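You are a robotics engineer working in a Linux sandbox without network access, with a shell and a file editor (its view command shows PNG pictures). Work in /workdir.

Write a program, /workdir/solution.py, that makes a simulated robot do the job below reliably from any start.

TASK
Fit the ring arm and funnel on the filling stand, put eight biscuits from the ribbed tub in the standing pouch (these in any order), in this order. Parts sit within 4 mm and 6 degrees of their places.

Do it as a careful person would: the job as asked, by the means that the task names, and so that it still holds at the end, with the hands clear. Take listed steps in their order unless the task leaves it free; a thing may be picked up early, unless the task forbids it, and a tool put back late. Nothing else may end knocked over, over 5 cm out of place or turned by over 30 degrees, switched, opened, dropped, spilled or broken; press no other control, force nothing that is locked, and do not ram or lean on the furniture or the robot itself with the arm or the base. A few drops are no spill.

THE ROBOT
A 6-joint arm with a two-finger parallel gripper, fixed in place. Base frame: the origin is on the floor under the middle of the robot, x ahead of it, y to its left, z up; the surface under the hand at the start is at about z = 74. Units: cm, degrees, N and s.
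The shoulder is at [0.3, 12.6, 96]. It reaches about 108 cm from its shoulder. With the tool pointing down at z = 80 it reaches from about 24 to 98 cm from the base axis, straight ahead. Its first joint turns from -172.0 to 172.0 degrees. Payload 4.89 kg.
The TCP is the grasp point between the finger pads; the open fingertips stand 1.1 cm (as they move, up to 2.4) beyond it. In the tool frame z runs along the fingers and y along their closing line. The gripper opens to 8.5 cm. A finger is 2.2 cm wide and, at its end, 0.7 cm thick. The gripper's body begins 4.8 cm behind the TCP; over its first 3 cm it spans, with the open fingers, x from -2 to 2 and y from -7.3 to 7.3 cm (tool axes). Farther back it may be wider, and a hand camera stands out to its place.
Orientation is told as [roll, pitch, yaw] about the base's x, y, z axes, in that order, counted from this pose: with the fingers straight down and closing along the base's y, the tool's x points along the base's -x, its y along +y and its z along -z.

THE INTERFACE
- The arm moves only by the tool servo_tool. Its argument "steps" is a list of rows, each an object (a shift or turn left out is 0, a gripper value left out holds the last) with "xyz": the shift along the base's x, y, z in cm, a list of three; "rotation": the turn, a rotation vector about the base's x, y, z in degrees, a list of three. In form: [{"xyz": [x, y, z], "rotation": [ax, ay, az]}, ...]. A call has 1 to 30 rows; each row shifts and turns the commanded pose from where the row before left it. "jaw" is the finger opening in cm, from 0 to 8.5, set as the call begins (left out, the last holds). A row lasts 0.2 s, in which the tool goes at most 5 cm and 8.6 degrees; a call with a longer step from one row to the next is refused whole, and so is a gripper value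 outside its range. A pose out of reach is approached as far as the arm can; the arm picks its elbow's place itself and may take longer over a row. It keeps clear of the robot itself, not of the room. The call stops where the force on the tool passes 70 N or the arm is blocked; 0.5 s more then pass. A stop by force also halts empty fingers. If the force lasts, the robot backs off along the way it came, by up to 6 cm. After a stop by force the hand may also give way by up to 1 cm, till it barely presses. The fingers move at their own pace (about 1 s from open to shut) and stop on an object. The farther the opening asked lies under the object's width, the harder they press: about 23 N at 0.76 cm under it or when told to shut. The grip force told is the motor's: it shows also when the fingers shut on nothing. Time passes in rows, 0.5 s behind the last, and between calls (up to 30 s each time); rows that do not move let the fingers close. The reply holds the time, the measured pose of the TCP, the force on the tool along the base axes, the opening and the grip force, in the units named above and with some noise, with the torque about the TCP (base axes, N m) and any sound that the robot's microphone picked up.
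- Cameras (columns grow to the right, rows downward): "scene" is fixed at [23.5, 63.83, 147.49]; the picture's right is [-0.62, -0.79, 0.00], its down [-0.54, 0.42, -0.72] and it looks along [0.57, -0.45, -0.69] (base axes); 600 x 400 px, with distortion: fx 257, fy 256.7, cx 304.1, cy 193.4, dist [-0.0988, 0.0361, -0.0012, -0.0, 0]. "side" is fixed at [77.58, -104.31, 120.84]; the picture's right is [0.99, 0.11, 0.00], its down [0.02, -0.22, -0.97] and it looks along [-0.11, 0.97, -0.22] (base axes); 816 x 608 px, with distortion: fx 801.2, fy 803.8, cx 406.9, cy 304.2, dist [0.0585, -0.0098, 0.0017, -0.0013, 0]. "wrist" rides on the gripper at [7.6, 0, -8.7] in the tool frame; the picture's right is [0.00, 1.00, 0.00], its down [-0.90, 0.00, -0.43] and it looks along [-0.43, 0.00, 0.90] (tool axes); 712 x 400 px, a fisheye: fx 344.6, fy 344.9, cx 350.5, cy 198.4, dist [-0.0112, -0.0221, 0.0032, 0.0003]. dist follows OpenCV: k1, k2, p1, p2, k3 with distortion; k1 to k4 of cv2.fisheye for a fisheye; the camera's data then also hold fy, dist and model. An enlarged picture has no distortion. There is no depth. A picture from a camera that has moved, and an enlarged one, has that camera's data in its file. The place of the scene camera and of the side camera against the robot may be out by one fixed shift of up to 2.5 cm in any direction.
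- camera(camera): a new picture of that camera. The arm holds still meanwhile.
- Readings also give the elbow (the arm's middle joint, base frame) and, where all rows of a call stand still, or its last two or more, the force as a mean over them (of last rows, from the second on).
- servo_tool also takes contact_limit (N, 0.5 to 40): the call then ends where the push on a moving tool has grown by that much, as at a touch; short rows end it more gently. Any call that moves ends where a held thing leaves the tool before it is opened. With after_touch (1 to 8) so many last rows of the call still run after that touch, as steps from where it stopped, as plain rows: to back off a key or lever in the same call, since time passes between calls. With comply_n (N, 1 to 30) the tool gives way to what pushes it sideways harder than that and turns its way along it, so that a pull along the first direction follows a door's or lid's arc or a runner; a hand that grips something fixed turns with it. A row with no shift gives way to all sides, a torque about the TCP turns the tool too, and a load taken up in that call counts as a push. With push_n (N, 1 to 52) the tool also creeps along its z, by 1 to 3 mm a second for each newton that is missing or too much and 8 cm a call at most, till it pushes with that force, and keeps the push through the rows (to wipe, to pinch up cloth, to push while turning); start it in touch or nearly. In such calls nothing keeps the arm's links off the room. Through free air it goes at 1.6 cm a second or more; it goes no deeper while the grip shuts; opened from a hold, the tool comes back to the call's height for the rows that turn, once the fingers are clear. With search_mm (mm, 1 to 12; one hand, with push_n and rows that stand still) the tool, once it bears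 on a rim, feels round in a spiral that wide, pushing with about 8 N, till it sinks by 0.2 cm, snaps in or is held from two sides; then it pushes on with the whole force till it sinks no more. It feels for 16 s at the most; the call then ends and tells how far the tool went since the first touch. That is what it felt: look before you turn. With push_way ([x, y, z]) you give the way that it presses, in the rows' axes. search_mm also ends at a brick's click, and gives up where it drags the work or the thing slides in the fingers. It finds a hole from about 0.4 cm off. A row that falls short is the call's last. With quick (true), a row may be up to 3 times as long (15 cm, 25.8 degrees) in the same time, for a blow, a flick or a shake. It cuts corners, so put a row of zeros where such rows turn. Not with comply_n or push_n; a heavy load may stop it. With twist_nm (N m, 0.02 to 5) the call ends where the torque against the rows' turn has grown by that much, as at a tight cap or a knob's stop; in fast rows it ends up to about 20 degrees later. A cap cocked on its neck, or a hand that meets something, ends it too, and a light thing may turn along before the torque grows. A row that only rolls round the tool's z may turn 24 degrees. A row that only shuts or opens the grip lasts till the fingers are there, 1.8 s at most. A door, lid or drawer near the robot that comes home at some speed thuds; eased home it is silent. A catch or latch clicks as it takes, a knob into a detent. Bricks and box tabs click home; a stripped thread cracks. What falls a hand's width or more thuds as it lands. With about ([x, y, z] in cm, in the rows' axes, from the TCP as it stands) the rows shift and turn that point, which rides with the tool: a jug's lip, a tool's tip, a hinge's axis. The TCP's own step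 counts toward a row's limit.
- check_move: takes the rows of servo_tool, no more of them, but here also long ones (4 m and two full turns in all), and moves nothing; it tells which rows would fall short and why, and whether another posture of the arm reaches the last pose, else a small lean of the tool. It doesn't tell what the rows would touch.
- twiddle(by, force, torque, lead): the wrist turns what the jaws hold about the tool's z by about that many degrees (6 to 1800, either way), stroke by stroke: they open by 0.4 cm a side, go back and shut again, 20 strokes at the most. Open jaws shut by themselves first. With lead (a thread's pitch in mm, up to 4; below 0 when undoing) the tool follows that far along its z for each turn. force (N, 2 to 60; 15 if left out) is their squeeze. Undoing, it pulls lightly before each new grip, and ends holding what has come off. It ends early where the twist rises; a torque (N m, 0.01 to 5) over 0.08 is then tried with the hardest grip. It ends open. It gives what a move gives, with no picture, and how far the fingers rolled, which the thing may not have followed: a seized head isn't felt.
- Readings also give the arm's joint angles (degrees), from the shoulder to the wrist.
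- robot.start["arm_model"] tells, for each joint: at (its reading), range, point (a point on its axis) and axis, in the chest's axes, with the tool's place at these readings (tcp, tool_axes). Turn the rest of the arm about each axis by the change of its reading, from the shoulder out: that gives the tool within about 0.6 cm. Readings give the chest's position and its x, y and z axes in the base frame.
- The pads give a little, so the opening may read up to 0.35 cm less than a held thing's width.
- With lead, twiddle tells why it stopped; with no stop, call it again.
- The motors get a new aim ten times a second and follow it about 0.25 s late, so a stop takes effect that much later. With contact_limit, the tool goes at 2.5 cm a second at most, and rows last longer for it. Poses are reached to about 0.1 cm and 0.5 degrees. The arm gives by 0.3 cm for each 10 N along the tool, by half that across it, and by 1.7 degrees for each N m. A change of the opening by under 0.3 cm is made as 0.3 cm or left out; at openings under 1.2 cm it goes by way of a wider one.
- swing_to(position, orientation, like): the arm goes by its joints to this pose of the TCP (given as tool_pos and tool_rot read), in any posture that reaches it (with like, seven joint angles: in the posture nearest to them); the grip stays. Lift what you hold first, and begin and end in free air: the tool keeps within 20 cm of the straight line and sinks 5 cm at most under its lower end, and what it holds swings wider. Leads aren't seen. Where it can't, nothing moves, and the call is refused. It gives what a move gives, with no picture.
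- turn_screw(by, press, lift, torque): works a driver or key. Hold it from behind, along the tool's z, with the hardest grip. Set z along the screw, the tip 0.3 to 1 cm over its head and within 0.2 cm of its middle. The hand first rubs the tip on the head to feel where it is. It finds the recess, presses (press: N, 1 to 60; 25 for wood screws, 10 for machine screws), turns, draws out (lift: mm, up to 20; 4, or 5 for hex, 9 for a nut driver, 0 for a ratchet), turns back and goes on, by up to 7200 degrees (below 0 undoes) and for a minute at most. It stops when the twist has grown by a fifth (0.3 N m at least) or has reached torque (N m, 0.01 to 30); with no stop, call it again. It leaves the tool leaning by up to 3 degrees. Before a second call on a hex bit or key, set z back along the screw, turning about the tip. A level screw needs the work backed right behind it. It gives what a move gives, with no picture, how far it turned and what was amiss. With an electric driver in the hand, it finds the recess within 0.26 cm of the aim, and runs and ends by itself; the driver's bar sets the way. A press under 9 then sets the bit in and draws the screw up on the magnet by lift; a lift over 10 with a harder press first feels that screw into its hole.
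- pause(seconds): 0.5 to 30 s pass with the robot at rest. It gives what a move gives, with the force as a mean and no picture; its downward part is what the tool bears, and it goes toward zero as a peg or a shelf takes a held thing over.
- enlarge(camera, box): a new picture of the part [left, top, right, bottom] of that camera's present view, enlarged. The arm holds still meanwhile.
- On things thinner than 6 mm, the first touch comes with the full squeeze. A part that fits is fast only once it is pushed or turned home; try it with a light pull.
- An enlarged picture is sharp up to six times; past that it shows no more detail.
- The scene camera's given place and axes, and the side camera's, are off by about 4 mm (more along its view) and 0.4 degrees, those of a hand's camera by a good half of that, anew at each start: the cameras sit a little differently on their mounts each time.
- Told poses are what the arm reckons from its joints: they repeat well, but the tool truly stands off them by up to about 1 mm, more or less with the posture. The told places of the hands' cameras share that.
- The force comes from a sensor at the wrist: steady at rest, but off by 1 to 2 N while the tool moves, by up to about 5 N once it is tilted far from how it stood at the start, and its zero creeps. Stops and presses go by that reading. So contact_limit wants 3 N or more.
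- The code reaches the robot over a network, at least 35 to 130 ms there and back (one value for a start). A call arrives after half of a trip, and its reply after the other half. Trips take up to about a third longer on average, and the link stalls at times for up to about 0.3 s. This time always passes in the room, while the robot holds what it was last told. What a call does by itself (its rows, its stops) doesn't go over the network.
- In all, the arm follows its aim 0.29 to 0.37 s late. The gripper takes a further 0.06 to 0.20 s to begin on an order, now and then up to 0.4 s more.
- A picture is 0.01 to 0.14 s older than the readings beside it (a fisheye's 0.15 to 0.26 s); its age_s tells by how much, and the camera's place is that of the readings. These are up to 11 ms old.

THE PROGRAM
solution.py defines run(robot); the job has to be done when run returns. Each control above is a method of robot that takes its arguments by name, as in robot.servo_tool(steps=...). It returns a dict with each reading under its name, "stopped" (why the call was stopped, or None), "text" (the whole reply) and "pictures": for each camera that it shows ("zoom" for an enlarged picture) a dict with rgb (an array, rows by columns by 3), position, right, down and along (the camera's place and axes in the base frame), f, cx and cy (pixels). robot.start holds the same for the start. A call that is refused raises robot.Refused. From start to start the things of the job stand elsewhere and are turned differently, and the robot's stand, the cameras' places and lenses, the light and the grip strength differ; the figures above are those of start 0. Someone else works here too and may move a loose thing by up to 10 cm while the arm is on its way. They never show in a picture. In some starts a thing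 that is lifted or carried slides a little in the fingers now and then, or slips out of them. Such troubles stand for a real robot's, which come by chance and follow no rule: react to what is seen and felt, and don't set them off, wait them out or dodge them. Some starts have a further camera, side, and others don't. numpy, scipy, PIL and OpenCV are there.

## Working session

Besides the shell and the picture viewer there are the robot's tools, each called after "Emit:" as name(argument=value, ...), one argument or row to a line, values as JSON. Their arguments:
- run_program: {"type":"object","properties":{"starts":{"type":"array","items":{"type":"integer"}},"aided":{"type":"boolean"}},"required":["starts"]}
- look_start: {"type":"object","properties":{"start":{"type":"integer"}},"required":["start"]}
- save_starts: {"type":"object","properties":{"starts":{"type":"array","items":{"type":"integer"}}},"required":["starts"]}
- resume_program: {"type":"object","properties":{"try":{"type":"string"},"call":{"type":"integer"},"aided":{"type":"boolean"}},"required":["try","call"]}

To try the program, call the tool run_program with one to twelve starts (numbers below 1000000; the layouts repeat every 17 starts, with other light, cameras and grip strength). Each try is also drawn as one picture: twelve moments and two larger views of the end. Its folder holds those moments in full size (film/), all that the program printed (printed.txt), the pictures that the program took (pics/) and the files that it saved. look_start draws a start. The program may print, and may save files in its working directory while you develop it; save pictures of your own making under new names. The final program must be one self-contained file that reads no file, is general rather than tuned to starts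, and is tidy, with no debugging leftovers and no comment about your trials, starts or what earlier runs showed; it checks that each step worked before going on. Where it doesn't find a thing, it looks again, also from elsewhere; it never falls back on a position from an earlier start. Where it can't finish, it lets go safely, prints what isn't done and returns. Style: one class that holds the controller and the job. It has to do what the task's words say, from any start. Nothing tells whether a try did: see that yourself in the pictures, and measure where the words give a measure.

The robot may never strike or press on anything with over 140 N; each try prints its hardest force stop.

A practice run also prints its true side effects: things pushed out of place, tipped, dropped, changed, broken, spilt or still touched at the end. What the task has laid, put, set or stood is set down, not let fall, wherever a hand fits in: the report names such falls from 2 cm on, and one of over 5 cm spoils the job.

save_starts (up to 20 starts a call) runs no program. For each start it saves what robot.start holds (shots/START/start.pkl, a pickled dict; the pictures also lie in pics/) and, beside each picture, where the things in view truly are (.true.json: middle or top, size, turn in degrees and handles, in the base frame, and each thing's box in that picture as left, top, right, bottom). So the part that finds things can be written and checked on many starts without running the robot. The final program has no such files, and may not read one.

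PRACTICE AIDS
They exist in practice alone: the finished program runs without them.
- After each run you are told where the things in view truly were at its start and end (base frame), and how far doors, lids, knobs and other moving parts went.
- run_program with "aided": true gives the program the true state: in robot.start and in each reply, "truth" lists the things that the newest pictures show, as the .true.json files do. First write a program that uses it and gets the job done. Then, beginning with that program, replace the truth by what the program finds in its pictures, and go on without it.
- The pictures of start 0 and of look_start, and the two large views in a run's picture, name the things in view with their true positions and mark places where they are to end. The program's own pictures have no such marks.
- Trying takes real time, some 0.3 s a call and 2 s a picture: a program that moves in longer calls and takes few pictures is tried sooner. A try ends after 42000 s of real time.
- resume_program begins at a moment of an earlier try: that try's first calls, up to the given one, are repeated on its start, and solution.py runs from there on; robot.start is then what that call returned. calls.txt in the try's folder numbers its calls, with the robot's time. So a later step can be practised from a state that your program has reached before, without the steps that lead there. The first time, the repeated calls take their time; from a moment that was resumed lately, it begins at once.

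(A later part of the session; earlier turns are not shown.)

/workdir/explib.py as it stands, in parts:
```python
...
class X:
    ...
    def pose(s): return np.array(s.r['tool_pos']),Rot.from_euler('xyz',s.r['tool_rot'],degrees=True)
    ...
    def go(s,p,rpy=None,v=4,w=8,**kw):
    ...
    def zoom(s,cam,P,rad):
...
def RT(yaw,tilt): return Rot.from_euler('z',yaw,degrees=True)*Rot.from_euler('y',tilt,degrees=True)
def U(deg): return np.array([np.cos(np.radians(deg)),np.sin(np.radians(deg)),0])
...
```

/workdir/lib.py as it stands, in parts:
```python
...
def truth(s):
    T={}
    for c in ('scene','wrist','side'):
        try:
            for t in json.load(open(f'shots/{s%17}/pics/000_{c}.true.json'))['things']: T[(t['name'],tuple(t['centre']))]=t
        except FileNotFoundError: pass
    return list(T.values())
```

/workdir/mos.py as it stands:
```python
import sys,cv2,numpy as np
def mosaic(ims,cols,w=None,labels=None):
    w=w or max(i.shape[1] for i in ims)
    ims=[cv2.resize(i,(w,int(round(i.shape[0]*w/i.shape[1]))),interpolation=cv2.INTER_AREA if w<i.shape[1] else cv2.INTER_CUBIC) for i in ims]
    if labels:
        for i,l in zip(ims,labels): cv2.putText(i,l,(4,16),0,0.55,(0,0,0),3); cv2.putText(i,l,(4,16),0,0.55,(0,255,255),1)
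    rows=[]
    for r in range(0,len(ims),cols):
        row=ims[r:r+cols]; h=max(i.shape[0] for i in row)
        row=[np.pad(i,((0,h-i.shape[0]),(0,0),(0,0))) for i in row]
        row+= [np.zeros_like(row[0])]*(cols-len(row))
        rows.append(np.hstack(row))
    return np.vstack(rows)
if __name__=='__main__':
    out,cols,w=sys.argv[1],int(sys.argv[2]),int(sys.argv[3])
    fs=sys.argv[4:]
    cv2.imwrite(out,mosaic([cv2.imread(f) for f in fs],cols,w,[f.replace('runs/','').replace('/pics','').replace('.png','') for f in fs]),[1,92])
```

```bash
cd /workdir; ls; cat explib.py; cat lib.py
```

```text
cal3.npy
explib.py
lib.py
m1.py
m2.py
m3.py
m4.py
mos.py
pics
runs
shots
solution.py
start0
v
import numpy as np, pickle, cv2
from scipy.spatial.transform import Rotation as Rot
HOME=np.diag([-1.,1.,-1.])
class X:
    def __init__(s,robot): s.robot=robot; s.r=robot.start; s.w=robot.start['pictures'].get('wrist'); s.truth=robot.start.get('truth')
    def pose(s): return np.array(s.r['tool_pos']),Rot.from_euler('xyz',s.r['tool_rot'],degrees=True)
    def show(s,t=''):
        r=s.r; print(t,r['clock'],r['tool_pos'],r['tool_rot'],'F',r['contact_force'],r['wrist_torque'],'w',r['grip_width'],r['finger_force'],r['stopped'],[ (k,r[k]) for k in r if 'sound' in k or 'heard' in k])
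    def go(s,p,rpy=None,v=4,w=8,**kw):
        p0,R0=s.pose()
        R1=R0 if rpy is None else (rpy if isinstance(rpy,Rot) else Rot.from_euler('xyz',rpy,degrees=True))
        d=np.array(p)-p0; a=(R1*R0.inv()).as_rotvec(degrees=True)
        n=int(max(np.linalg.norm(d)/v,np.linalg.norm(a)/w))+1
        rows=[{'xyz':list(d/n),'rotation':list(a/n)}]*n
        while rows:
            s.r=s.robot.servo_tool(steps=rows[:30],**kw); rows=rows[30:]
            if s.r['stopped']: break
        s.show('go')
    def jaw(s,j,n=1):
        s.r=s.robot.servo_tool(steps=[{'xyz':[0,0,0]}]*n,jaw=j); s.show('jaw')
    def zoom(s,cam,P,rad):
        P=np.array(P,float)
        if cam=='wrist':
            p,R=s.pose(); M=R.as_matrix()@HOME
            c=p+M@[7.6,0,-8.7]; A=np.array([M@[0,1,0],M@[-.9027,0,-.4302],M@[-.4302,0,.9027]])
            q=A@(P-c); th=np.arctan2(np.hypot(q[0],q[1]),q[2]); u=q[:2]/np.hypot(q[0],q[1])*th*344.6+[350.5,198.4]; h=rad/np.linalg.norm(q)*344.6; W,H=712,400
        else:
            k=s.cams[cam]; q=np.array([k['right'],k['down'],k['along']])@(P-k['position']); u=q[:2]/q[2]*k['f']+[k['cx'],k['cy']]; h=rad/q[2]*k['f']; H,W=k['rgb'].shape[:2]
        box=[int(max(0,u[0]-h)),int(max(0,u[1]-h)),int(min(W,u[0]+h)),int(min(H,u[1]+h))]
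        try:
            r=s.robot.enlarge(camera=cam,box=box)
        except s.robot.Refused as e:
            print('refused',box,e); return
        s.truth=r.get('truth')
        return r['pictures']['zoom']
    def view(s,P,yaw,dist,tilt=0,rad=None):
        # camera at dist from P, line of sight tilted by tilt from the vertical
        R=Rot.from_euler('z',yaw,degrees=True); t=np.radians(tilt)
        c=np.array(P)+R.apply([-np.sin(t)*dist,0,np.cos(t)*dist])
        s.go(c+R.apply([7.6,0,-8.7]),(0,0,yaw))
        if rad: return s.zoom('wrist',P,rad)
A=np.array([.7071,.7071,0]);B=np.array([-.7071,.7071,0]);Z=np.array([0,0,1.])
def report(x,C,tag,at=None,rad=12):
    x.zoom('side',C+[0,0,85] if at is None else at,rad)
    f=lambda p:[round(float(v),1) for v in ((np.array(p)-C)@A,(np.array(p)-C)@B,p[2])]
    s=''
    for t in x.truth:
        if t['name']=='standing pouch': pc=t['centre']; s=f"pouch {f(pc)} top {t['top_z']} {[f(c) for c in t['corners']]}"
    if s: s+=' bis '+str([f(t['centre'])+[t['tilt']] for t in x.truth if t['name']=='biscuit' and np.hypot(*(np.array(t['centre'])-pc)[:2])<7])
    print(tag,'tcp',f(x.pose()[0]),'w',x.r['grip_width'],x.r['finger_force'],x.r.get('mean force',x.r['contact_force']),bool(x.r['stopped']),x.r.get('heard',''),s)
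def path(x,poses,v=2,w=5,**kw):
    p0,R0=x.pose(); rows=[]
    for p,R in poses:
        d=p-p0; a=(R*R0.inv()).as_rotvec(degrees=True); n=int(max(np.linalg.norm(d)/v,np.linalg.norm(a)/w))+1
        rows+=[{'xyz':list(d/n),'rotation':list(a/n)}]*n; p0,R0=p,R
    while rows:
        x.r=x.robot.servo_tool(steps=rows[:30],**kw); rows=rows[30:]
        if x.r['stopped']: print(x.r['stopped']); break
def tiltpose(C,yaw,th,k=.82,d=4.5,r=3.2):
    Y=Rot.from_euler('z',yaw,degrees=True); P=Y*Rot.from_euler('y',-th,degrees=True); T=Y*Rot.from_euler('y',-th*k,degrees=True)
    return C+Y.apply([-r,0,0])+P.apply([r,0,15.5])+T.apply([0,0,-d]),T
def RT(yaw,tilt): return Rot.from_euler('z',yaw,degrees=True)*Rot.from_euler('y',tilt,degrees=True)
def U(deg): return np.array([np.cos(np.radians(deg)),np.sin(np.radians(deg)),0])
def lean(S,yaw,th,k=.75,d=4.0,r=3.2,up=0.0):
    Y=Rot.from_euler('z',yaw,degrees=True); P=RT(yaw,th); T=RT(yaw,th*k)
    return S+Y.apply([r,0,0])+P.apply([-r-up*min(1,th/60),0,15.5])+T.apply([0,0,-d]),T
def rep(x,S,yaw,tag,cam='scene',wrist=True):
    x.zoom(cam,S+Z*7+U(yaw)*8,17)
    f=lambda p:[round(float(v),1) for v in ((np.array(p)-S)@U(yaw),(np.array(p)-S)@U(yaw+90),p[2]-74)]
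    T=x.truth or []
    if wrist: T=x.robot.camera(camera='wrist')['truth']+T
    s=''; pc=None
    for t in T:
        if t['name']=='standing pouch': pc=t['centre']; s=f"pouch {f(pc)} top {t['top_z']-74:.1f} {[f(c) for c in t['corners']]}"
    if s: s+=' bis '+str(sorted({tuple(f(t['centre'])+[t['tilt']]) for t in T if t['name']=='biscuit' and np.hypot(*(np.array(t['centre'])-pc)[:2])<15}))
    print(tag,'tcp',f(x.pose()[0]),'w',x.r['grip_width'],bool(x.r['stopped']),x.r.get('heard',''),s)
def LP(S,Y,th,s,h,tau,r=3.2):
    return S+U(Y)*r+RT(Y,th).apply([-s,0,h]),RT(Y,tau)
def pouch_truth(x,Y):
    for t in x.robot.camera(camera='wrist')['truth']:
        if t['name']=='standing pouch':
            c=np.array(t['corners']); lo=c[np.argsort(c[:,2])[:2]]; d=lo[1]-lo[0]
            y=np.degrees(np.arctan2(d[1],d[0]))+90; y=Y+(y-Y+90)%180-90
            return np.r_[t['centre'][:2],74],(y if np.linalg.norm(d)>10 else Y),t['top_z']
BIS=[[88.0,-8.9],[83.9,-1.6],[90.2,-5.5],[82.5,-5.5],[80.2,-8.7],[86.8,1.3],[91.7,-1.8]]
def fetch(x,b,S,Y):
    path(x,[(S+Z*35,RT(60,0)),(np.array([*b,109]),RT(-32,0)),(np.array([*b,83]),RT(-32,0))],v=4.5,w=8,jaw=2.2); x.go([*b,79.9],(0,0,-32),v=1)
    x.jaw(0); path(x,[(np.array([*b,109]),RT(-32,0)),(S+Z*35,RT(Y,0)),(S+Z*24,RT(Y,0))],v=4,w=8)
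def pinchpose(P,Y,th,s,tau,h=15.5):
    T=RT(Y,tau)*Rot.from_euler('z',-90,degrees=True)
    return P+RT(Y,th).apply([-s,0,h-0.9])+T.apply([0,0,1.6]),T
def fetch2(x,b,C,end):
    W=[(C+A*8+B*20+Z*92,RT(90,0)),(C-A*10+B*13+Z*88,RT(45,0)),(C-A*14.5+Z*87,RT(45,0)),(C-A*12-B*13+Z*87,RT(30,0))]
    path(x,W+[(np.array([*b,87]),RT(-32,0)),(np.array([*b,83]),RT(-32,0))],v=4.5,w=8,jaw=2.2); x.go([*b,79.9],(0,0,-32),v=1)
    x.jaw(0); path(x,[(np.array([*b,87]),RT(-32,0))]+W[::-1]+end,v=4,w=8)
def flat_truth(x,Y):
    for t in x.robot.camera(camera='wrist')['truth']:
        if t['name']=='standing pouch':
            c=np.array(t['corners']); c=c[np.argsort(c@U(Y))]; b,m=c[:2].mean(0),c[2:].mean(0); d=m-b
            return np.r_[b[:2],74],np.degrees(np.arctan2(d[1],d[0]))
import json,cv2,numpy as np
from scipy.spatial.transform import Rotation as Rot
from scipy.optimize import least_squares
from scipy import ndimage as ndi
from mos import mosaic
np.set_printoptions(precision=3,suppress=True,linewidth=160)
def load(f):
    f=f.replace('.png','').replace('.json','')
    d=json.load(open(f+'.json')); d={k:(np.array(v,float) if isinstance(v,list) else v) for k,v in d.items()}
    d['rgb']=cv2.imread(f+'.png')[:,:,::-1].copy(); d['name']=f; return d
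def axes(p): return np.array([p['right'],p['down'],p['along']])
def proj(p,P,cal=np.zeros(6)):
    q=(np.asarray(P,float)-p['position'])@axes(p).T
    q=(q-cal[:3])@Rot.from_rotvec(cal[3:],degrees=True).as_matrix()
    return q[...,:2]/q[...,2:]*p['f']+[p['cx'],p['cy']]
def tri(obs,cal=np.zeros(6),x0=(70,0,80)):
    r=least_squares(lambda P:np.concatenate([proj(p,P,cal)-u for p,u in obs]),x0); return r.x,np.abs(r.fun).max()
def back(p,u,z):
    d=np.r_[(np.asarray(u,float)-[p['cx'],p['cy']])/p['f'],1]@axes(p); return p['position']+d*(z-p['position'][2])/d[2]
def seg(a,b,n=12,m=0.12):
    a,b=np.array(a,float),np.array(b,float); t=np.linspace(m,1-m,n)[:,None]
    return a+(b-a)*t, np.tile((b-a)/np.linalg.norm(b-a),(n,1))
def cat(L): return np.vstack([a for a,b in L]),np.vstack([b for a,b in L])
def edges(p,u,n,w):
    if 'sm' not in p: p['sm']=cv2.GaussianBlur(np.sqrt(p['rgb'].astype(np.float32)),(0,0),1.0)
    s=np.arange(-w,w+.01,.5); q=(u[:,None]+n[:,None]*s[None,:,None]).astype(np.float32)
    v=cv2.remap(p['sm'],q[...,0],q[...,1],cv2.INTER_LINEAR,borderMode=cv2.BORDER_REPLICATE)
    g=np.linalg.norm(np.gradient(v,axis=1),axis=2); g=ndi.gaussian_filter1d(g,1.0,axis=1)
    i=g[:,1:-1].argmax(1)+1; r=np.arange(len(u)); a,b,c=g[r,i-1],g[r,i],g[r,i+1]
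    d=s[i]+.5*np.clip(.5*(a-c)/np.minimum(a-2*b+c,-1e-9),-1,1)
    H,W=p['rgb'].shape[:2]
    ok=(b>=a)&(b>=c)&(b>0.08)&(u[:,0]>3)&(u[:,1]>3)&(u[:,0]<W-4)&(u[:,1]<H-4)
    return u+n*d[:,None],ok
def fit(model,x,pics,ws=(20,12,6,4,3),cal=None,prior=None):
    x=np.r_[x,np.zeros(6)] if cal is None else np.array(x,float)
    C=lambda x:x[-6:] if cal is None else cal
    for w in ws:
        M=[]
        for p in pics:
            P,T=model(x,p); u=proj(p,P,C(x)); t=proj(p,P+.01*T,C(x))-u; t/=np.linalg.norm(t,axis=1)[:,None]; n=t[:,::-1]*[1,-1]
            e,ok=edges(p,u,n,w); M.append((e,n,ok))
        f=lambda x:np.concatenate([(((proj(p,model(x,p)[0],C(x))-e)*n).sum(1))[ok] for p,(e,n,ok) in zip(pics,M)]+[C(x)*1.0]+([prior(x)] if prior else []))
        r=least_squares(f,x,loss='cauchy',f_scale=max(.5,w/5)); x=r.x
    print('med',np.median(np.abs(r.fun)),'inl',np.mean(np.abs(r.fun)<1.5))
    return x
def draw(p,P,cal=np.zeros(6),im=None,col=(0,255,0)):
    im=p['rgb'][:,:,::-1].copy() if im is None else im
    for u in proj(p,P,cal):
        if np.abs(u).max()<1e4: cv2.circle(im,(int(round(u[0])),int(round(u[1]))),2,col,-1)
    return im
def projd(p,P):
    q=(np.asarray(P,float)-p['position'])@axes(p).T
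    k=p.get('dist'); z=np.maximum(q[...,2],1e-6)
    if p.get('model')=='fisheye':
        r=np.hypot(q[...,0],q[...,1])+1e-9; t=np.arctan2(r,q[...,2]); s=t*(1+k[0]*t**2+k[1]*t**4+k[2]*t**6+k[3]*t**8)/r; x,y=q[...,0]*s,q[...,1]*s
    else:
        x,y=q[...,0]/z,q[...,1]/z
        if k is not None:
            r2=x*x+y*y; g=1+k[0]*r2+k[1]*r2**2+k[4]*r2**3
            x,y=x*g+2*k[2]*x*y+k[3]*(r2+2*x*x),y*g+k[2]*(r2+2*y*y)+2*k[3]*x*y
    return np.stack([x*p['f']+p['cx'],y*p.get('fy',p['f'])+p['cy']],-1)
def truth(s):
    T={}
    for c in ('scene','wrist','side'):
        try:
            for t in json.load(open(f'shots/{s%17}/pics/000_{c}.true.json'))['things']: T[(t['name'],tuple(t['centre']))]=t
        except FileNotFoundError: pass
    return list(T.values())
```

```bash
cd /workdir; for r in 017 020 021 022; do echo "=== $r"; diff <(cat explib.py) runs/${r}_start4/solution.py | grep '^>' | cut -c3-; done; cat m1.py m2.py
```

```text
=== 017
def run(robot):
    x=X(robot); x.cams=robot.start['pictures']
    C=np.array([67.88,5.66,0]); x.show=lambda t='':None
    at=[C]
    tr=lambda tag,**k:report(x,C,tag,at=at[0]+Z*84,rad=12)
    def carry(P,z0,y0,Q,z1,y1):
        at[0]=P
        g0=P+U(y0-90)*3.9; g1=Q+U(y1-90)*3.9
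        x.go(g0+Z*106,(0,0,y0),jaw=3.5); x.go(g0+Z*(z0+16.2),v=2); x.jaw(0); tr('shut')
        x.go(g0+Z*(z0+19),v=1); tr('lift'); robot.camera(camera='wrist')
        return g1
    def put(Q,g1,z1,y1):
        at[0]=Q
        x.go(g1+Z*(z1+19.5),(0,0,y1),v=1.5,w=5); tr('there')
        x.go(g1+Z*(z1+16.2),v=.7); tr('down'); x.jaw(3); x.go(g1+Z*106,v=2); tr('free')
    P1=C-A*13
    g=carry(C,74.8,-45,P1,74,-45); put(P1,g,74,-45)
    x.view(P1+Z*89.5,0,22,15,10)
    top=np.array([44.097,11.217,78.85]); R=Rot.from_euler('xyz',[.87,6.8,56],degrees=True)
    up=R.apply([0,0,1]); G=R*Rot.from_euler('z',180,degrees=True)
    x.go(top+up*25,G,jaw=4.5); x.go(top+up*4,G)
    x.go(top+up*0.3,G,v=1,contact_limit=8)
    x.jaw(0)
    x.go(top+[0,0,6],G,v=1.5); x.go(top+[0,0,27],(0,0,-124))
    x.go([55,11,106],(0,0,-40)); x.go([74.4,12.22,106],(0,0,45)); x.go([74.4,12.22,103.5],(0,0,45))
    x.go([74.4,12.22,97],(0,0,45),v=.4,contact_limit=8)
    x.jaw(4.5); x.go([74.4,12.22,108],(0,0,45))
    F=np.array([68.0,34.4,82.6]); d=np.array([-.7071,-.7071,0])*6.3
    x.go(F+d+[0,0,22],(0,0,-45),jaw=3); x.go(F+d+[0,0,5],(0,0,-45)); x.go(F+d+[0,0,.8],(0,0,-45),v=1,contact_limit=8)
    x.jaw(0); x.go(F+d+[0,0,5],(0,0,-45),v=1); x.go(F+d+[0,0,27],(0,0,-45))
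    x.go(C+d+[0,0,109.6],(0,0,-45))
    x.go(C+d+[0,0,104],(0,0,-45),v=1); x.go(C+d+[0,0,98],(0,0,-45),v=.4,contact_limit=5)
    x.jaw(2.5); x.go(C+d+[0,0,110],(0,0,-45))
    S=C+A*14+B*17
    g=carry(P1,74,-45,S,74,25)
    x.go(C-A*17+B*17+Z*95,v=1.5); x.go(C+A*3+B*18+Z*95,v=1.5)
    put(S,g,74,25)
    x.view(S+Z*89.5,115,22,15,10)
    b=[85.2,-11.9]
    x.go(S+Z*108,(0,0,60)); x.go([*b,108],(0,0,-32),jaw=2.2); x.go([*b,84],(0,0,-32)); x.go([*b,79.9],(0,0,-32),v=1,contact_limit=6)
    x.jaw(0); x.go([*b,85],(0,0,-32),v=1.5); x.go([*b,109],(0,0,-32)); x.go(S+Z*109,(0,0,115)); x.go(S+Z*98,(0,0,115)); robot.camera(camera='wrist'); tr('ready')
=== 020
def run(robot):
    x=X(robot); x.cams={c:robot.camera(camera=c)['pictures'][c] for c in ('scene',)}
    C=np.array([67.88,5.66,0]); x.show=lambda t='':None
    S=C+A*13.8+B*16.3+Z*74; Y0=Y=114; P0=P=S-U(Y)*3
    I=np.interp
    tr=lambda t,w=False:rep(x,P0,Y0,t,wrist=w)
    G=lambda P,Y,t:pinchpose(P,Y,t,I(t,[0,70,90],[7.1,7.1,5.6]),I(t,[0,50,90],[0,50,70]))
    p,T=G(S+U(Y)*3.2,Y,0)
    path(x,[(p+Z*8,T),(p,T)],jaw=3.5,w=8); x.jaw(0)
    path(x,[G(P+U(Y)*6.2*max(0,1-t/50),Y,t) for t in range(5,91,5)],w=6); tr('laid')
    def free():
        x.jaw(2.5); p,T=x.pose(); path(x,[(p+U(Y0)*4,T),(p+U(Y0)*4+Z*8,RT(Y0,50))],w=8); tr('free',True)
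    free()
    for b in ([85.2,-11.9],*BIS[:2]):
        P,Y=flat_truth(x,Y0)
        M=P+U(Y)*15.5
        fetch2(x,b,C,[(M+U(Y)*8+Z*14,RT(Y,50)),(M+U(Y)*8+Z*3.75,RT(Y,72))]); tr('front',True)
        path(x,[(M-U(Y)*1+Z*3.75,RT(Y,72))],v=1.2); tr('in',True)
        x.jaw(3); path(x,[(M+U(Y)*5+Z*3.9,RT(Y,72))],v=1.2); tr('out',True)
        P,Y=flat_truth(x,Y0)
        p,T=G(P,Y,90); path(x,[(p+U(Y)*4+Z*2,RT(Y,70)),(p+U(Y)*4+Z*1,T),(p+U(Y)*3,T),(p,T)],w=8,jaw=3.5); x.jaw(0); tr('pinch',True)
        path(x,[G(P+(P0-P)*(90-t)/50,Y+(Y0-Y)*(90-t)/50,t) for t in range(85,39,-5)],w=6); tr('up')
        path(x,[G(P0,Y0,t) for t in range(45,91,5)],w=6); free()
=== 021
def run(robot):
    x=X(robot); x.cams={c:robot.camera(camera=c)['pictures'][c] for c in ('scene','side')}
    C=np.array([67.88,5.66,0]); x.show=lambda t='':None
    S=C+A*13.8+B*16.3+Z*74; Y0=Y=114; P0=P=S-U(Y)*3
    I=np.interp
    tr=lambda t,w=False:rep(x,P0,Y0,t,wrist=w)
    G=lambda P,Y,t:pinchpose(P,Y,t,I(t,[0,70,90],[7.1,7.1,5.6]),I(t,[0,50,90],[0,50,70]))
    def free():
        x.jaw(2.5); p,T=x.pose(); path(x,[(p+U(Y0)*4,T),(p+U(Y0)*4+Z*8,RT(Y0,50))],w=8); tr('free',True)
    for b in BIS[2:]:
        P,Y=flat_truth(x,Y0)
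        M=P+U(Y)*15.5
        fetch2(x,b,C,[(M+U(Y)*8+Z*14,RT(Y,50)),(M+U(Y)*8+Z*3.75,RT(Y,72))])
        path(x,[(M-U(Y)*1+Z*3.75,RT(Y,72))],v=1.2)
        x.jaw(3); path(x,[(M+U(Y)*5+Z*3.9,RT(Y,72))],v=1.2)
        P,Y=flat_truth(x,Y0)
        p,T=G(P,Y,90); path(x,[(p+U(Y)*4+Z*2,RT(Y,70)),(p+U(Y)*4+Z*1,T),(p+U(Y)*3,T),(p,T)],w=8,jaw=3.5); x.jaw(0)
        path(x,[G(P+(P0-P)*(90-t)/50,Y+(Y0-Y)*(90-t)/50,t) for t in range(85,39,-5)],w=6); tr('up')
        if b is BIS[-1]: break
        path(x,[G(P0,Y0,t) for t in range(45,91,5)],w=6); free()
    path(x,[G(P0+U(Y0)*6.2*(40-t)/40,Y0,t) for t in range(35,-1,-5)],w=6); tr('stood',True)
    p,T=x.pose(); path(x,[(p+Z*3,T)],v=1); tr('lifted',True); path(x,[(p,T)],v=.7); tr('down')
    x.jaw(3); path(x,[(p+Z*12,T)]); tr('free',True)
=== 022
def run(robot):
    x=X(robot); x.cams={c:robot.camera(camera=c)['pictures'][c] for c in ('scene','side')}
    C=np.array([67.88,5.66,0]); x.show=lambda t='':None
    S=C+A*13.8+B*16.3+Z*74; Y0=Y=114; P0=P=S-U(Y)*3
    tr=lambda t,w=False:rep(x,S,Y0,t,wrist=w)
    p,T=x.pose()
    path(x,[(S+Z*19.2,T),(S+Z*17,T),(S+Z*16.4-U(Y)*1,T),(S+Z*16.2-U(Y)*3.6,T)],v=.7); tr('down')
    x.jaw(3); path(x,[(S+Z*26-U(Y)*3.6,T)]); tr('free',True)
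    S,Y,top=pouch_truth(x,Y); print(S,Y); Y=114
    V=U(Y+90); R=RT(Y-90,-40)
    path(x,[(S+Z*24+V*14,RT(Y-90,-20)),(S+Z*14+V*12,R),(S+Z*10+V*6.3,R)],jaw=8.5); x.jaw(0); tr('shut',True)
    path(x,[(S+Z*12+V*6.3,R)],v=.7); tr('lift',True)
    tr=lambda tag:report(x,C,tag,at=C+Z*84+B*4,rad=14)
    R=RT(-45,-40); H=C+Z*74+B*6.3
    path(x,[(H+A*7+B*18+Z*13,R),(H+A*1+B*14+Z*12.3,R),(H+B*11.5+Z*11.8,R)],v=1.2); tr('edge')
    path(x,[(H+B*10+Z*10.8,R),(H+B*6+Z*10.8,R)],v=.7); tr('half')
    path(x,[(H+Z*10.8,R)],v=.7); tr('home'); x.jaw(8.5); tr('open')
    path(x,[(H+B*9+Z*14,R)],v=1.5); tr('free'); robot.camera(camera='wrist')
from lib import *
D='runs/003_start4/pics/%03d_zoom'
k=712/380
pics={n:load(D%n) for n in (2,5,7,9,12,14,17,20,24,25,28,29,31,32,35,36,41)}
S=Rot.from_euler('z',135,degrees=True)
for u in [(68,68),(318,70),(88,299),(295,301),(84,85),(302,87),(100,289)]: print(S.apply(back(pics[2],np.array(u)*k,74.8)-[74.35,12.2,74]))
def model(x,p):
    R=Rot.from_euler('z',x[3],degrees=True); c=Rot.from_euler('z',135,degrees=True).apply(p['position']-[74.35,12.2,74.8])
    a,b,w,h,t,ht,hw,hs=x[4:12]
    L=[seg([a,-w,0],[a,w,0]),seg([b,-w,0],[b,w,0]),seg([a,w,0],[b,w,0]),seg([a,-w,0],[b,-w,0])]
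    for d in ([1,0],[0,1],[-1,0],[0,-1]):
        d=np.r_[d,0];e=np.array([-d[1],d[0],0]);Z=np.array([0,0,1])
        L.append(seg(d*t-e*t+Z*ht,d*t+e*t+Z*ht,6))
        if c@d>-3: L.append(seg(d*hw-e*hw+Z*hs,d*hw+e*hw+Z*hs,6))
        zz=x[12] if c@d<1.5 else x[13]
        L.append(seg(d*h-e*h+Z*zz,d*h+e*h+Z*zz,10,.07))
    P,T=cat(L); return R.apply(P)+x[:3],R.apply(T)
ps=[pics[n] for n in (2,5,7,12,14,17,20)]
x=fit(model,[74.35,12.2,74.8,-135,-3,15,9,1.4,.5,23.8,.8,23,19,17.8],ps,(16,12,12,8,6,4,3),prior=lambda x:np.r_[(x[2]-74.8)*300])
print(x); cal=x[-6:]
cv2.imwrite('v/a.jpg',mosaic([draw(p,model(x,p)[0],cal) for p in ps],4,450))
np.save('cal3.npy',cal)
from lib import *
D='runs/003_start4/pics/%03d_zoom'
k=712/380
cal=np.load('cal3.npy')
pics={n:load(D%n) for n in (24,25,28,29,31,32,35,36,41)}
def o(n,x,y): return pics[n],np.array([x%380,y%380])*k
top,e=tri([o(25,582,994),o(29,1338,978),o(32,188,1372),o(36,1335,1375)],cal); print(top,e)
rc,e=tri([o(24,153,975),o(28,960,1005),o(31,1752,960),o(35,564,1306)],cal); print(rc,e)
def model(x,p):
    R=Rot.from_euler('xyz',x[3:6],degrees=True)
    h,hi,L0,rr,rw,dz=x[6:12]
    L=[]
    for d in ([1,0],[0,1],[-1,0],[0,-1]):
        d=np.r_[d,0];e=np.array([-d[1],d[0],0])
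        L.append(seg(d*h-e*h,d*h+e*h,10)); L.append(seg(d*hi-e*hi,d*hi+e*hi,10))
    a=np.linspace(-2.9,2.9,60); rad=np.c_[np.cos(a),np.sin(a),0*a]; T=np.c_[-np.sin(a),np.cos(a),0*a]
    C=rad*rr+[L0,0,dz]; cam=R.inv().apply(p['position']-x[:3]); n=np.cross(T,cam-C); n/=np.linalg.norm(n,axis=1)[:,None]
    L+=[(C+rw*n,T),(C-rw*n,T)]
    P,T=cat(L); return R.apply(P)+x[:3],R.apply(T)
ps=[pics[n] for n in (24,25,28,29,31,32,35,36)]
x=fit(model,[*top,0,7,56,1.3,.85,9.2,5,.3,-1.6],ps,(12,8,6,4,4,3,3),cal=cal)
print(x)
cv2.imwrite('v/a.jpg',mosaic([draw(p,model(x,p)[0],cal) for p in ps],4,450))
# tub ortho
p=pics[41]
def ortho(p,c,yaw,half,res,cal=np.zeros(6)):
    gx,gy=np.meshgrid(np.arange(-half[0],half[0],1/res),np.arange(-half[1],half[1],1/res))
    P=np.stack([gy,gx,0*gx],-1)@Rot.from_euler('z',yaw,degrees=True).as_matrix().T+c
    u=proj(p,P,cal).astype(np.float32); return cv2.remap(p['rgb'],u[...,0],u[...,1],cv2.INTER_LINEAR)[:,:,::-1].copy()
ims=[]
for q in (p,load('runs/002_start4/pics/020_zoom')):
    im=ortho(q,np.array([86.3,-5.2,76.2]),-32,(10,8),45,cal); im=(255*(im/255.)**.6).astype(np.uint8)
    for i in range(20): 
        for j in range(16): cv2.circle(im,(i*45,j*45),2 if (i-10)*(j-8) else 3,(0,255,0),-1)
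    ims.append(im)
cv2.imwrite('v/b.jpg',np.hstack(ims))
```

```bash
cd /workdir; ls runs/022_start4 runs/022_start4/film runs/022_start4/pics | head -70; python3 - <<'E'
from lib import *
for t in truth(4): print(t)
E
```

```text
runs/022_start4:
calls.txt
film
film.png
pics
printed.txt
solution.py

runs/022_start4/film:
00_230s.png
01_247s.png
02_260s.png
03_292s.png
04_308s.png
05_328s.png
06_347s.png
07_368s.png
08_388s.png
09_430s.png
10_454s.png
11_461s.png

runs/022_start4/pics:
289_wrist.json
289_wrist.png
290_scene.json
290_scene.png
291_side.json
291_side.png
293_zoom.json
293_zoom.png
296_zoom.json
296_zoom.png
297_wrist.json
297_wrist.png
298_wrist.json
298_wrist.png
301_zoom.json
301_zoom.png
302_wrist.json
302_wrist.png
304_zoom.json
304_zoom.png
305_wrist.json
305_wrist.png
307_zoom.json
307_zoom.png
310_zoom.json
310_zoom.png
312_zoom.json
312_zoom.png
314_zoom.json
314_zoom.png
316_zoom.json
316_zoom.png
317_wrist.json
317_wrist.png
{'name': 'ring arm', 'centre': [47.7, 16.5, 76.0], 'size': [10.6, 15.8, 3.2], 'yaw': 146.0, 'tilt': 7, 'foot_top_z': [73.4, 78.7], 'box': [296, 332, 393, 362]}
{'name': 'wide funnel', 'centre': [68.0, 34.4, 78.3], 'size': [12.8, 12.8, 8.6], 'yaw': 128.0, 'tilt': 0, 'foot_top_z': [74.0, 82.6], 'box': [469, 285, 550, 355]}
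{'name': 'biscuit', 'centre': [88.0, -8.9, 76.3], 'size': [4.6, 4.0, 0.8], 'yaw': -31.0, 'tilt': 100, 'foot_top_z': [74.1, 78.5], 'box': [489, 508, 514, 547]}
{'name': 'standing pouch', 'centre': [67.9, 5.7, 82.0], 'corners': [[65.1, 2.9, 90.3], [72.1, 1.4, 74.8], [70.6, 8.4, 90.3], [63.6, 9.9, 74.8]], 'top_z': 90.3, 'box': [384, 298, 446, 447]}
{'name': 'biscuit', 'centre': [90.2, -5.5, 76.3], 'size': [4.6, 4.0, 0.8], 'yaw': -31.0, 'tilt': 100, 'foot_top_z': [74.1, 78.5], 'box': [521, 497, 548, 536]}
{'name': 'biscuit', 'centre': [82.5, -5.5, 76.4], 'size': [4.8, 4.3, 0.8], 'yaw': -31.0, 'tilt': 100, 'foot_top_z': [74.1, 78.8], 'box': [459, 470, 482, 510]}
{'name': 'biscuit', 'centre': [83.9, -1.6, 76.3], 'size': [4.2, 4.5, 0.7], 'yaw': -42.0, 'tilt': 108, 'foot_top_z': [73.5, 79.1], 'box': [488, 460, 509, 497]}
{'name': 'biscuit', 'centre': [85.2, -11.9, 76.3], 'size': [4.2, 4.5, 0.7], 'yaw': -42.0, 'tilt': 108, 'foot_top_z': [73.5, 79.1], 'box': [455, 515, 478, 556]}
{'name': 'biscuit', 'centre': [80.2, -8.7, 76.3], 'size': [4.6, 4.0, 0.8], 'yaw': -31.0, 'tilt': 100, 'foot_top_z': [74.1, 78.5], 'box': [427, 482, 448, 518]}
{'name': 'biscuit', 'centre': [86.8, 1.3, 76.4], 'size': [4.8, 4.3, 0.8], 'yaw': -31.0, 'tilt': 100, 'foot_top_z': [74.1, 78.8], 'box': [519, 453, 544, 491]}
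{'name': 'biscuit', 'centre': [91.7, -1.8, 76.3], 'size': [4.2, 4.5, 0.7], 'yaw': -42.0, 'tilt': 108, 'foot_top_z': [73.5, 79.1], 'box': [550, 485, 575, 523]}
```

View /workdir/start0/pics/000_scene.png

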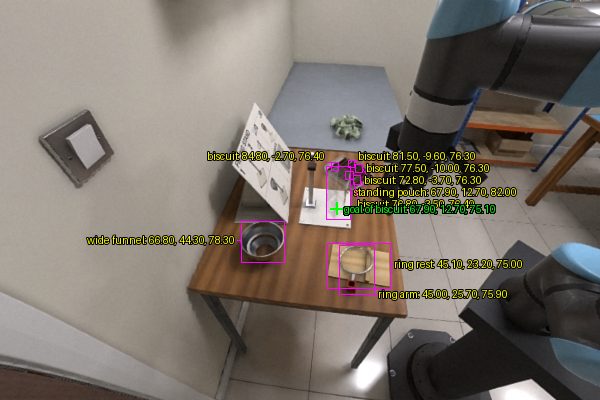

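```bash
cd /workdir; cat explib.py > solution.py; cat >> solution.py <<'E'
import json
def run(robot):
    x=X(robot); x.cams=robot.start['pictures']; x.show=lambda t='':None
    T={}; log=[]
    def note(tag,tr):
        for t in tr or []:
            if t['name']!='biscuit':
                if t['name'] in T and np.linalg.norm(np.subtract(T[t['name']]['centre'],t['centre']))>.3: print('MOVED',tag,T[t['name']],t)
                T[t['name']]=t
        log.append((tag,tr,x.r['tool_pos'],x.r['tool_rot']))
    note('start',robot.start['truth'])
    def chk(tag):
        if 'reach' in x.r['text'] or x.r['stopped']: print(tag,x.r['text'][:300])
    def view(tag,P,yaw,dist,sight,rad,pitch=0):
        R=RT(yaw,-pitch); t=np.radians(sight)
        c=np.array(P)-U(yaw)*np.sin(t)*dist+Z*np.cos(t)*dist
        x.go(c+R.apply([7.6,0,-8.7]),R,v=4.8,w=8.4); chk(tag)
        x.r=robot.pause(seconds=.5)
        x.zoom('wrist',P,rad); note(tag,x.truth)
    def up(z=110): x.go(np.r_[x.pose()[0][:2],z],v=4.8)
    for tag,p in (('survB',(42,28,119)),('survA',(53,10,119))):
        x.go(p,(0,0,0),v=4.8); chk(tag); robot.pause(seconds=.5); note(tag,robot.camera(camera='wrist')['truth'])
    c=lambda n,z:np.r_[T[n]['centre'][:2],z]
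    C=c('standing pouch',0); post=C+A*9.22+Z*98.8
    for yaw in (45,135,45,-45,-135):
        if yaw==45 and len(log)<4: x.go(np.r_[C[:2],110],(0,0,45),v=4.8,w=8.4); continue
        view('post%d'%yaw,post,yaw,16,20 if yaw==45 else 12,7.5)
    x.go(C-A*10+Z*108,(0,0,-30),v=4.8,w=8.4)
    view('mouth',c('standing pouch',90.3),-45,24,12,10)
    for yaw in (15,75): view('label%d'%yaw,c('standing pouch',82)-A*3.5,yaw,30,50,11,25)
    x.go(C-A*15+Z*106,(0,0,30),v=4.8,w=8.4)
    y=(T['ribbed tub']['yaw']+135)%180-135
    x.go(c('ribbed tub',104)-U(y)*5,(0,0,y),v=4.8,w=8.4)
    view('tub',c('ribbed tub',76.2),y,30,15,14)
    view('tub2',c('ribbed tub',76.2),y,20,15,10)
    up(100); x.go(C-A*15+Z*106,(0,0,0),v=4.8,w=8.4)
    x.go(c('ring arm',104),(0,0,0),v=4.8,w=8.4)
    view('ring',c('ring arm',76),0,32,14,14)
    y=(T['ring arm']['yaw']+90+180)%360-180; y=np.clip(y,-140,170)
    x.go(x.pose()[0],(0,0,y/2),w=8.4)
    view('ring2',c('ring arm',76),y,22,14,10)
    x.go(x.pose()[0]+Z*10,(0,0,y/2),w=8.4); x.go(c('ring arm',106),(0,0,0),w=8.4)
    x.go(c('wide funnel',106)-A*6,(0,0,-45),v=4.8,w=8.4)
    view('funnel',c('wide funnel',82.6),-45,32,14,14)
    x.go(c('wide funnel',90)-A*6.3,(0,0,-45),v=4.8); robot.pause(seconds=.5); note('funnel2',robot.camera(camera='wrist')['truth'])
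    json.dump(log,open('log.json','w'))
E
```

```text
(no output)
```

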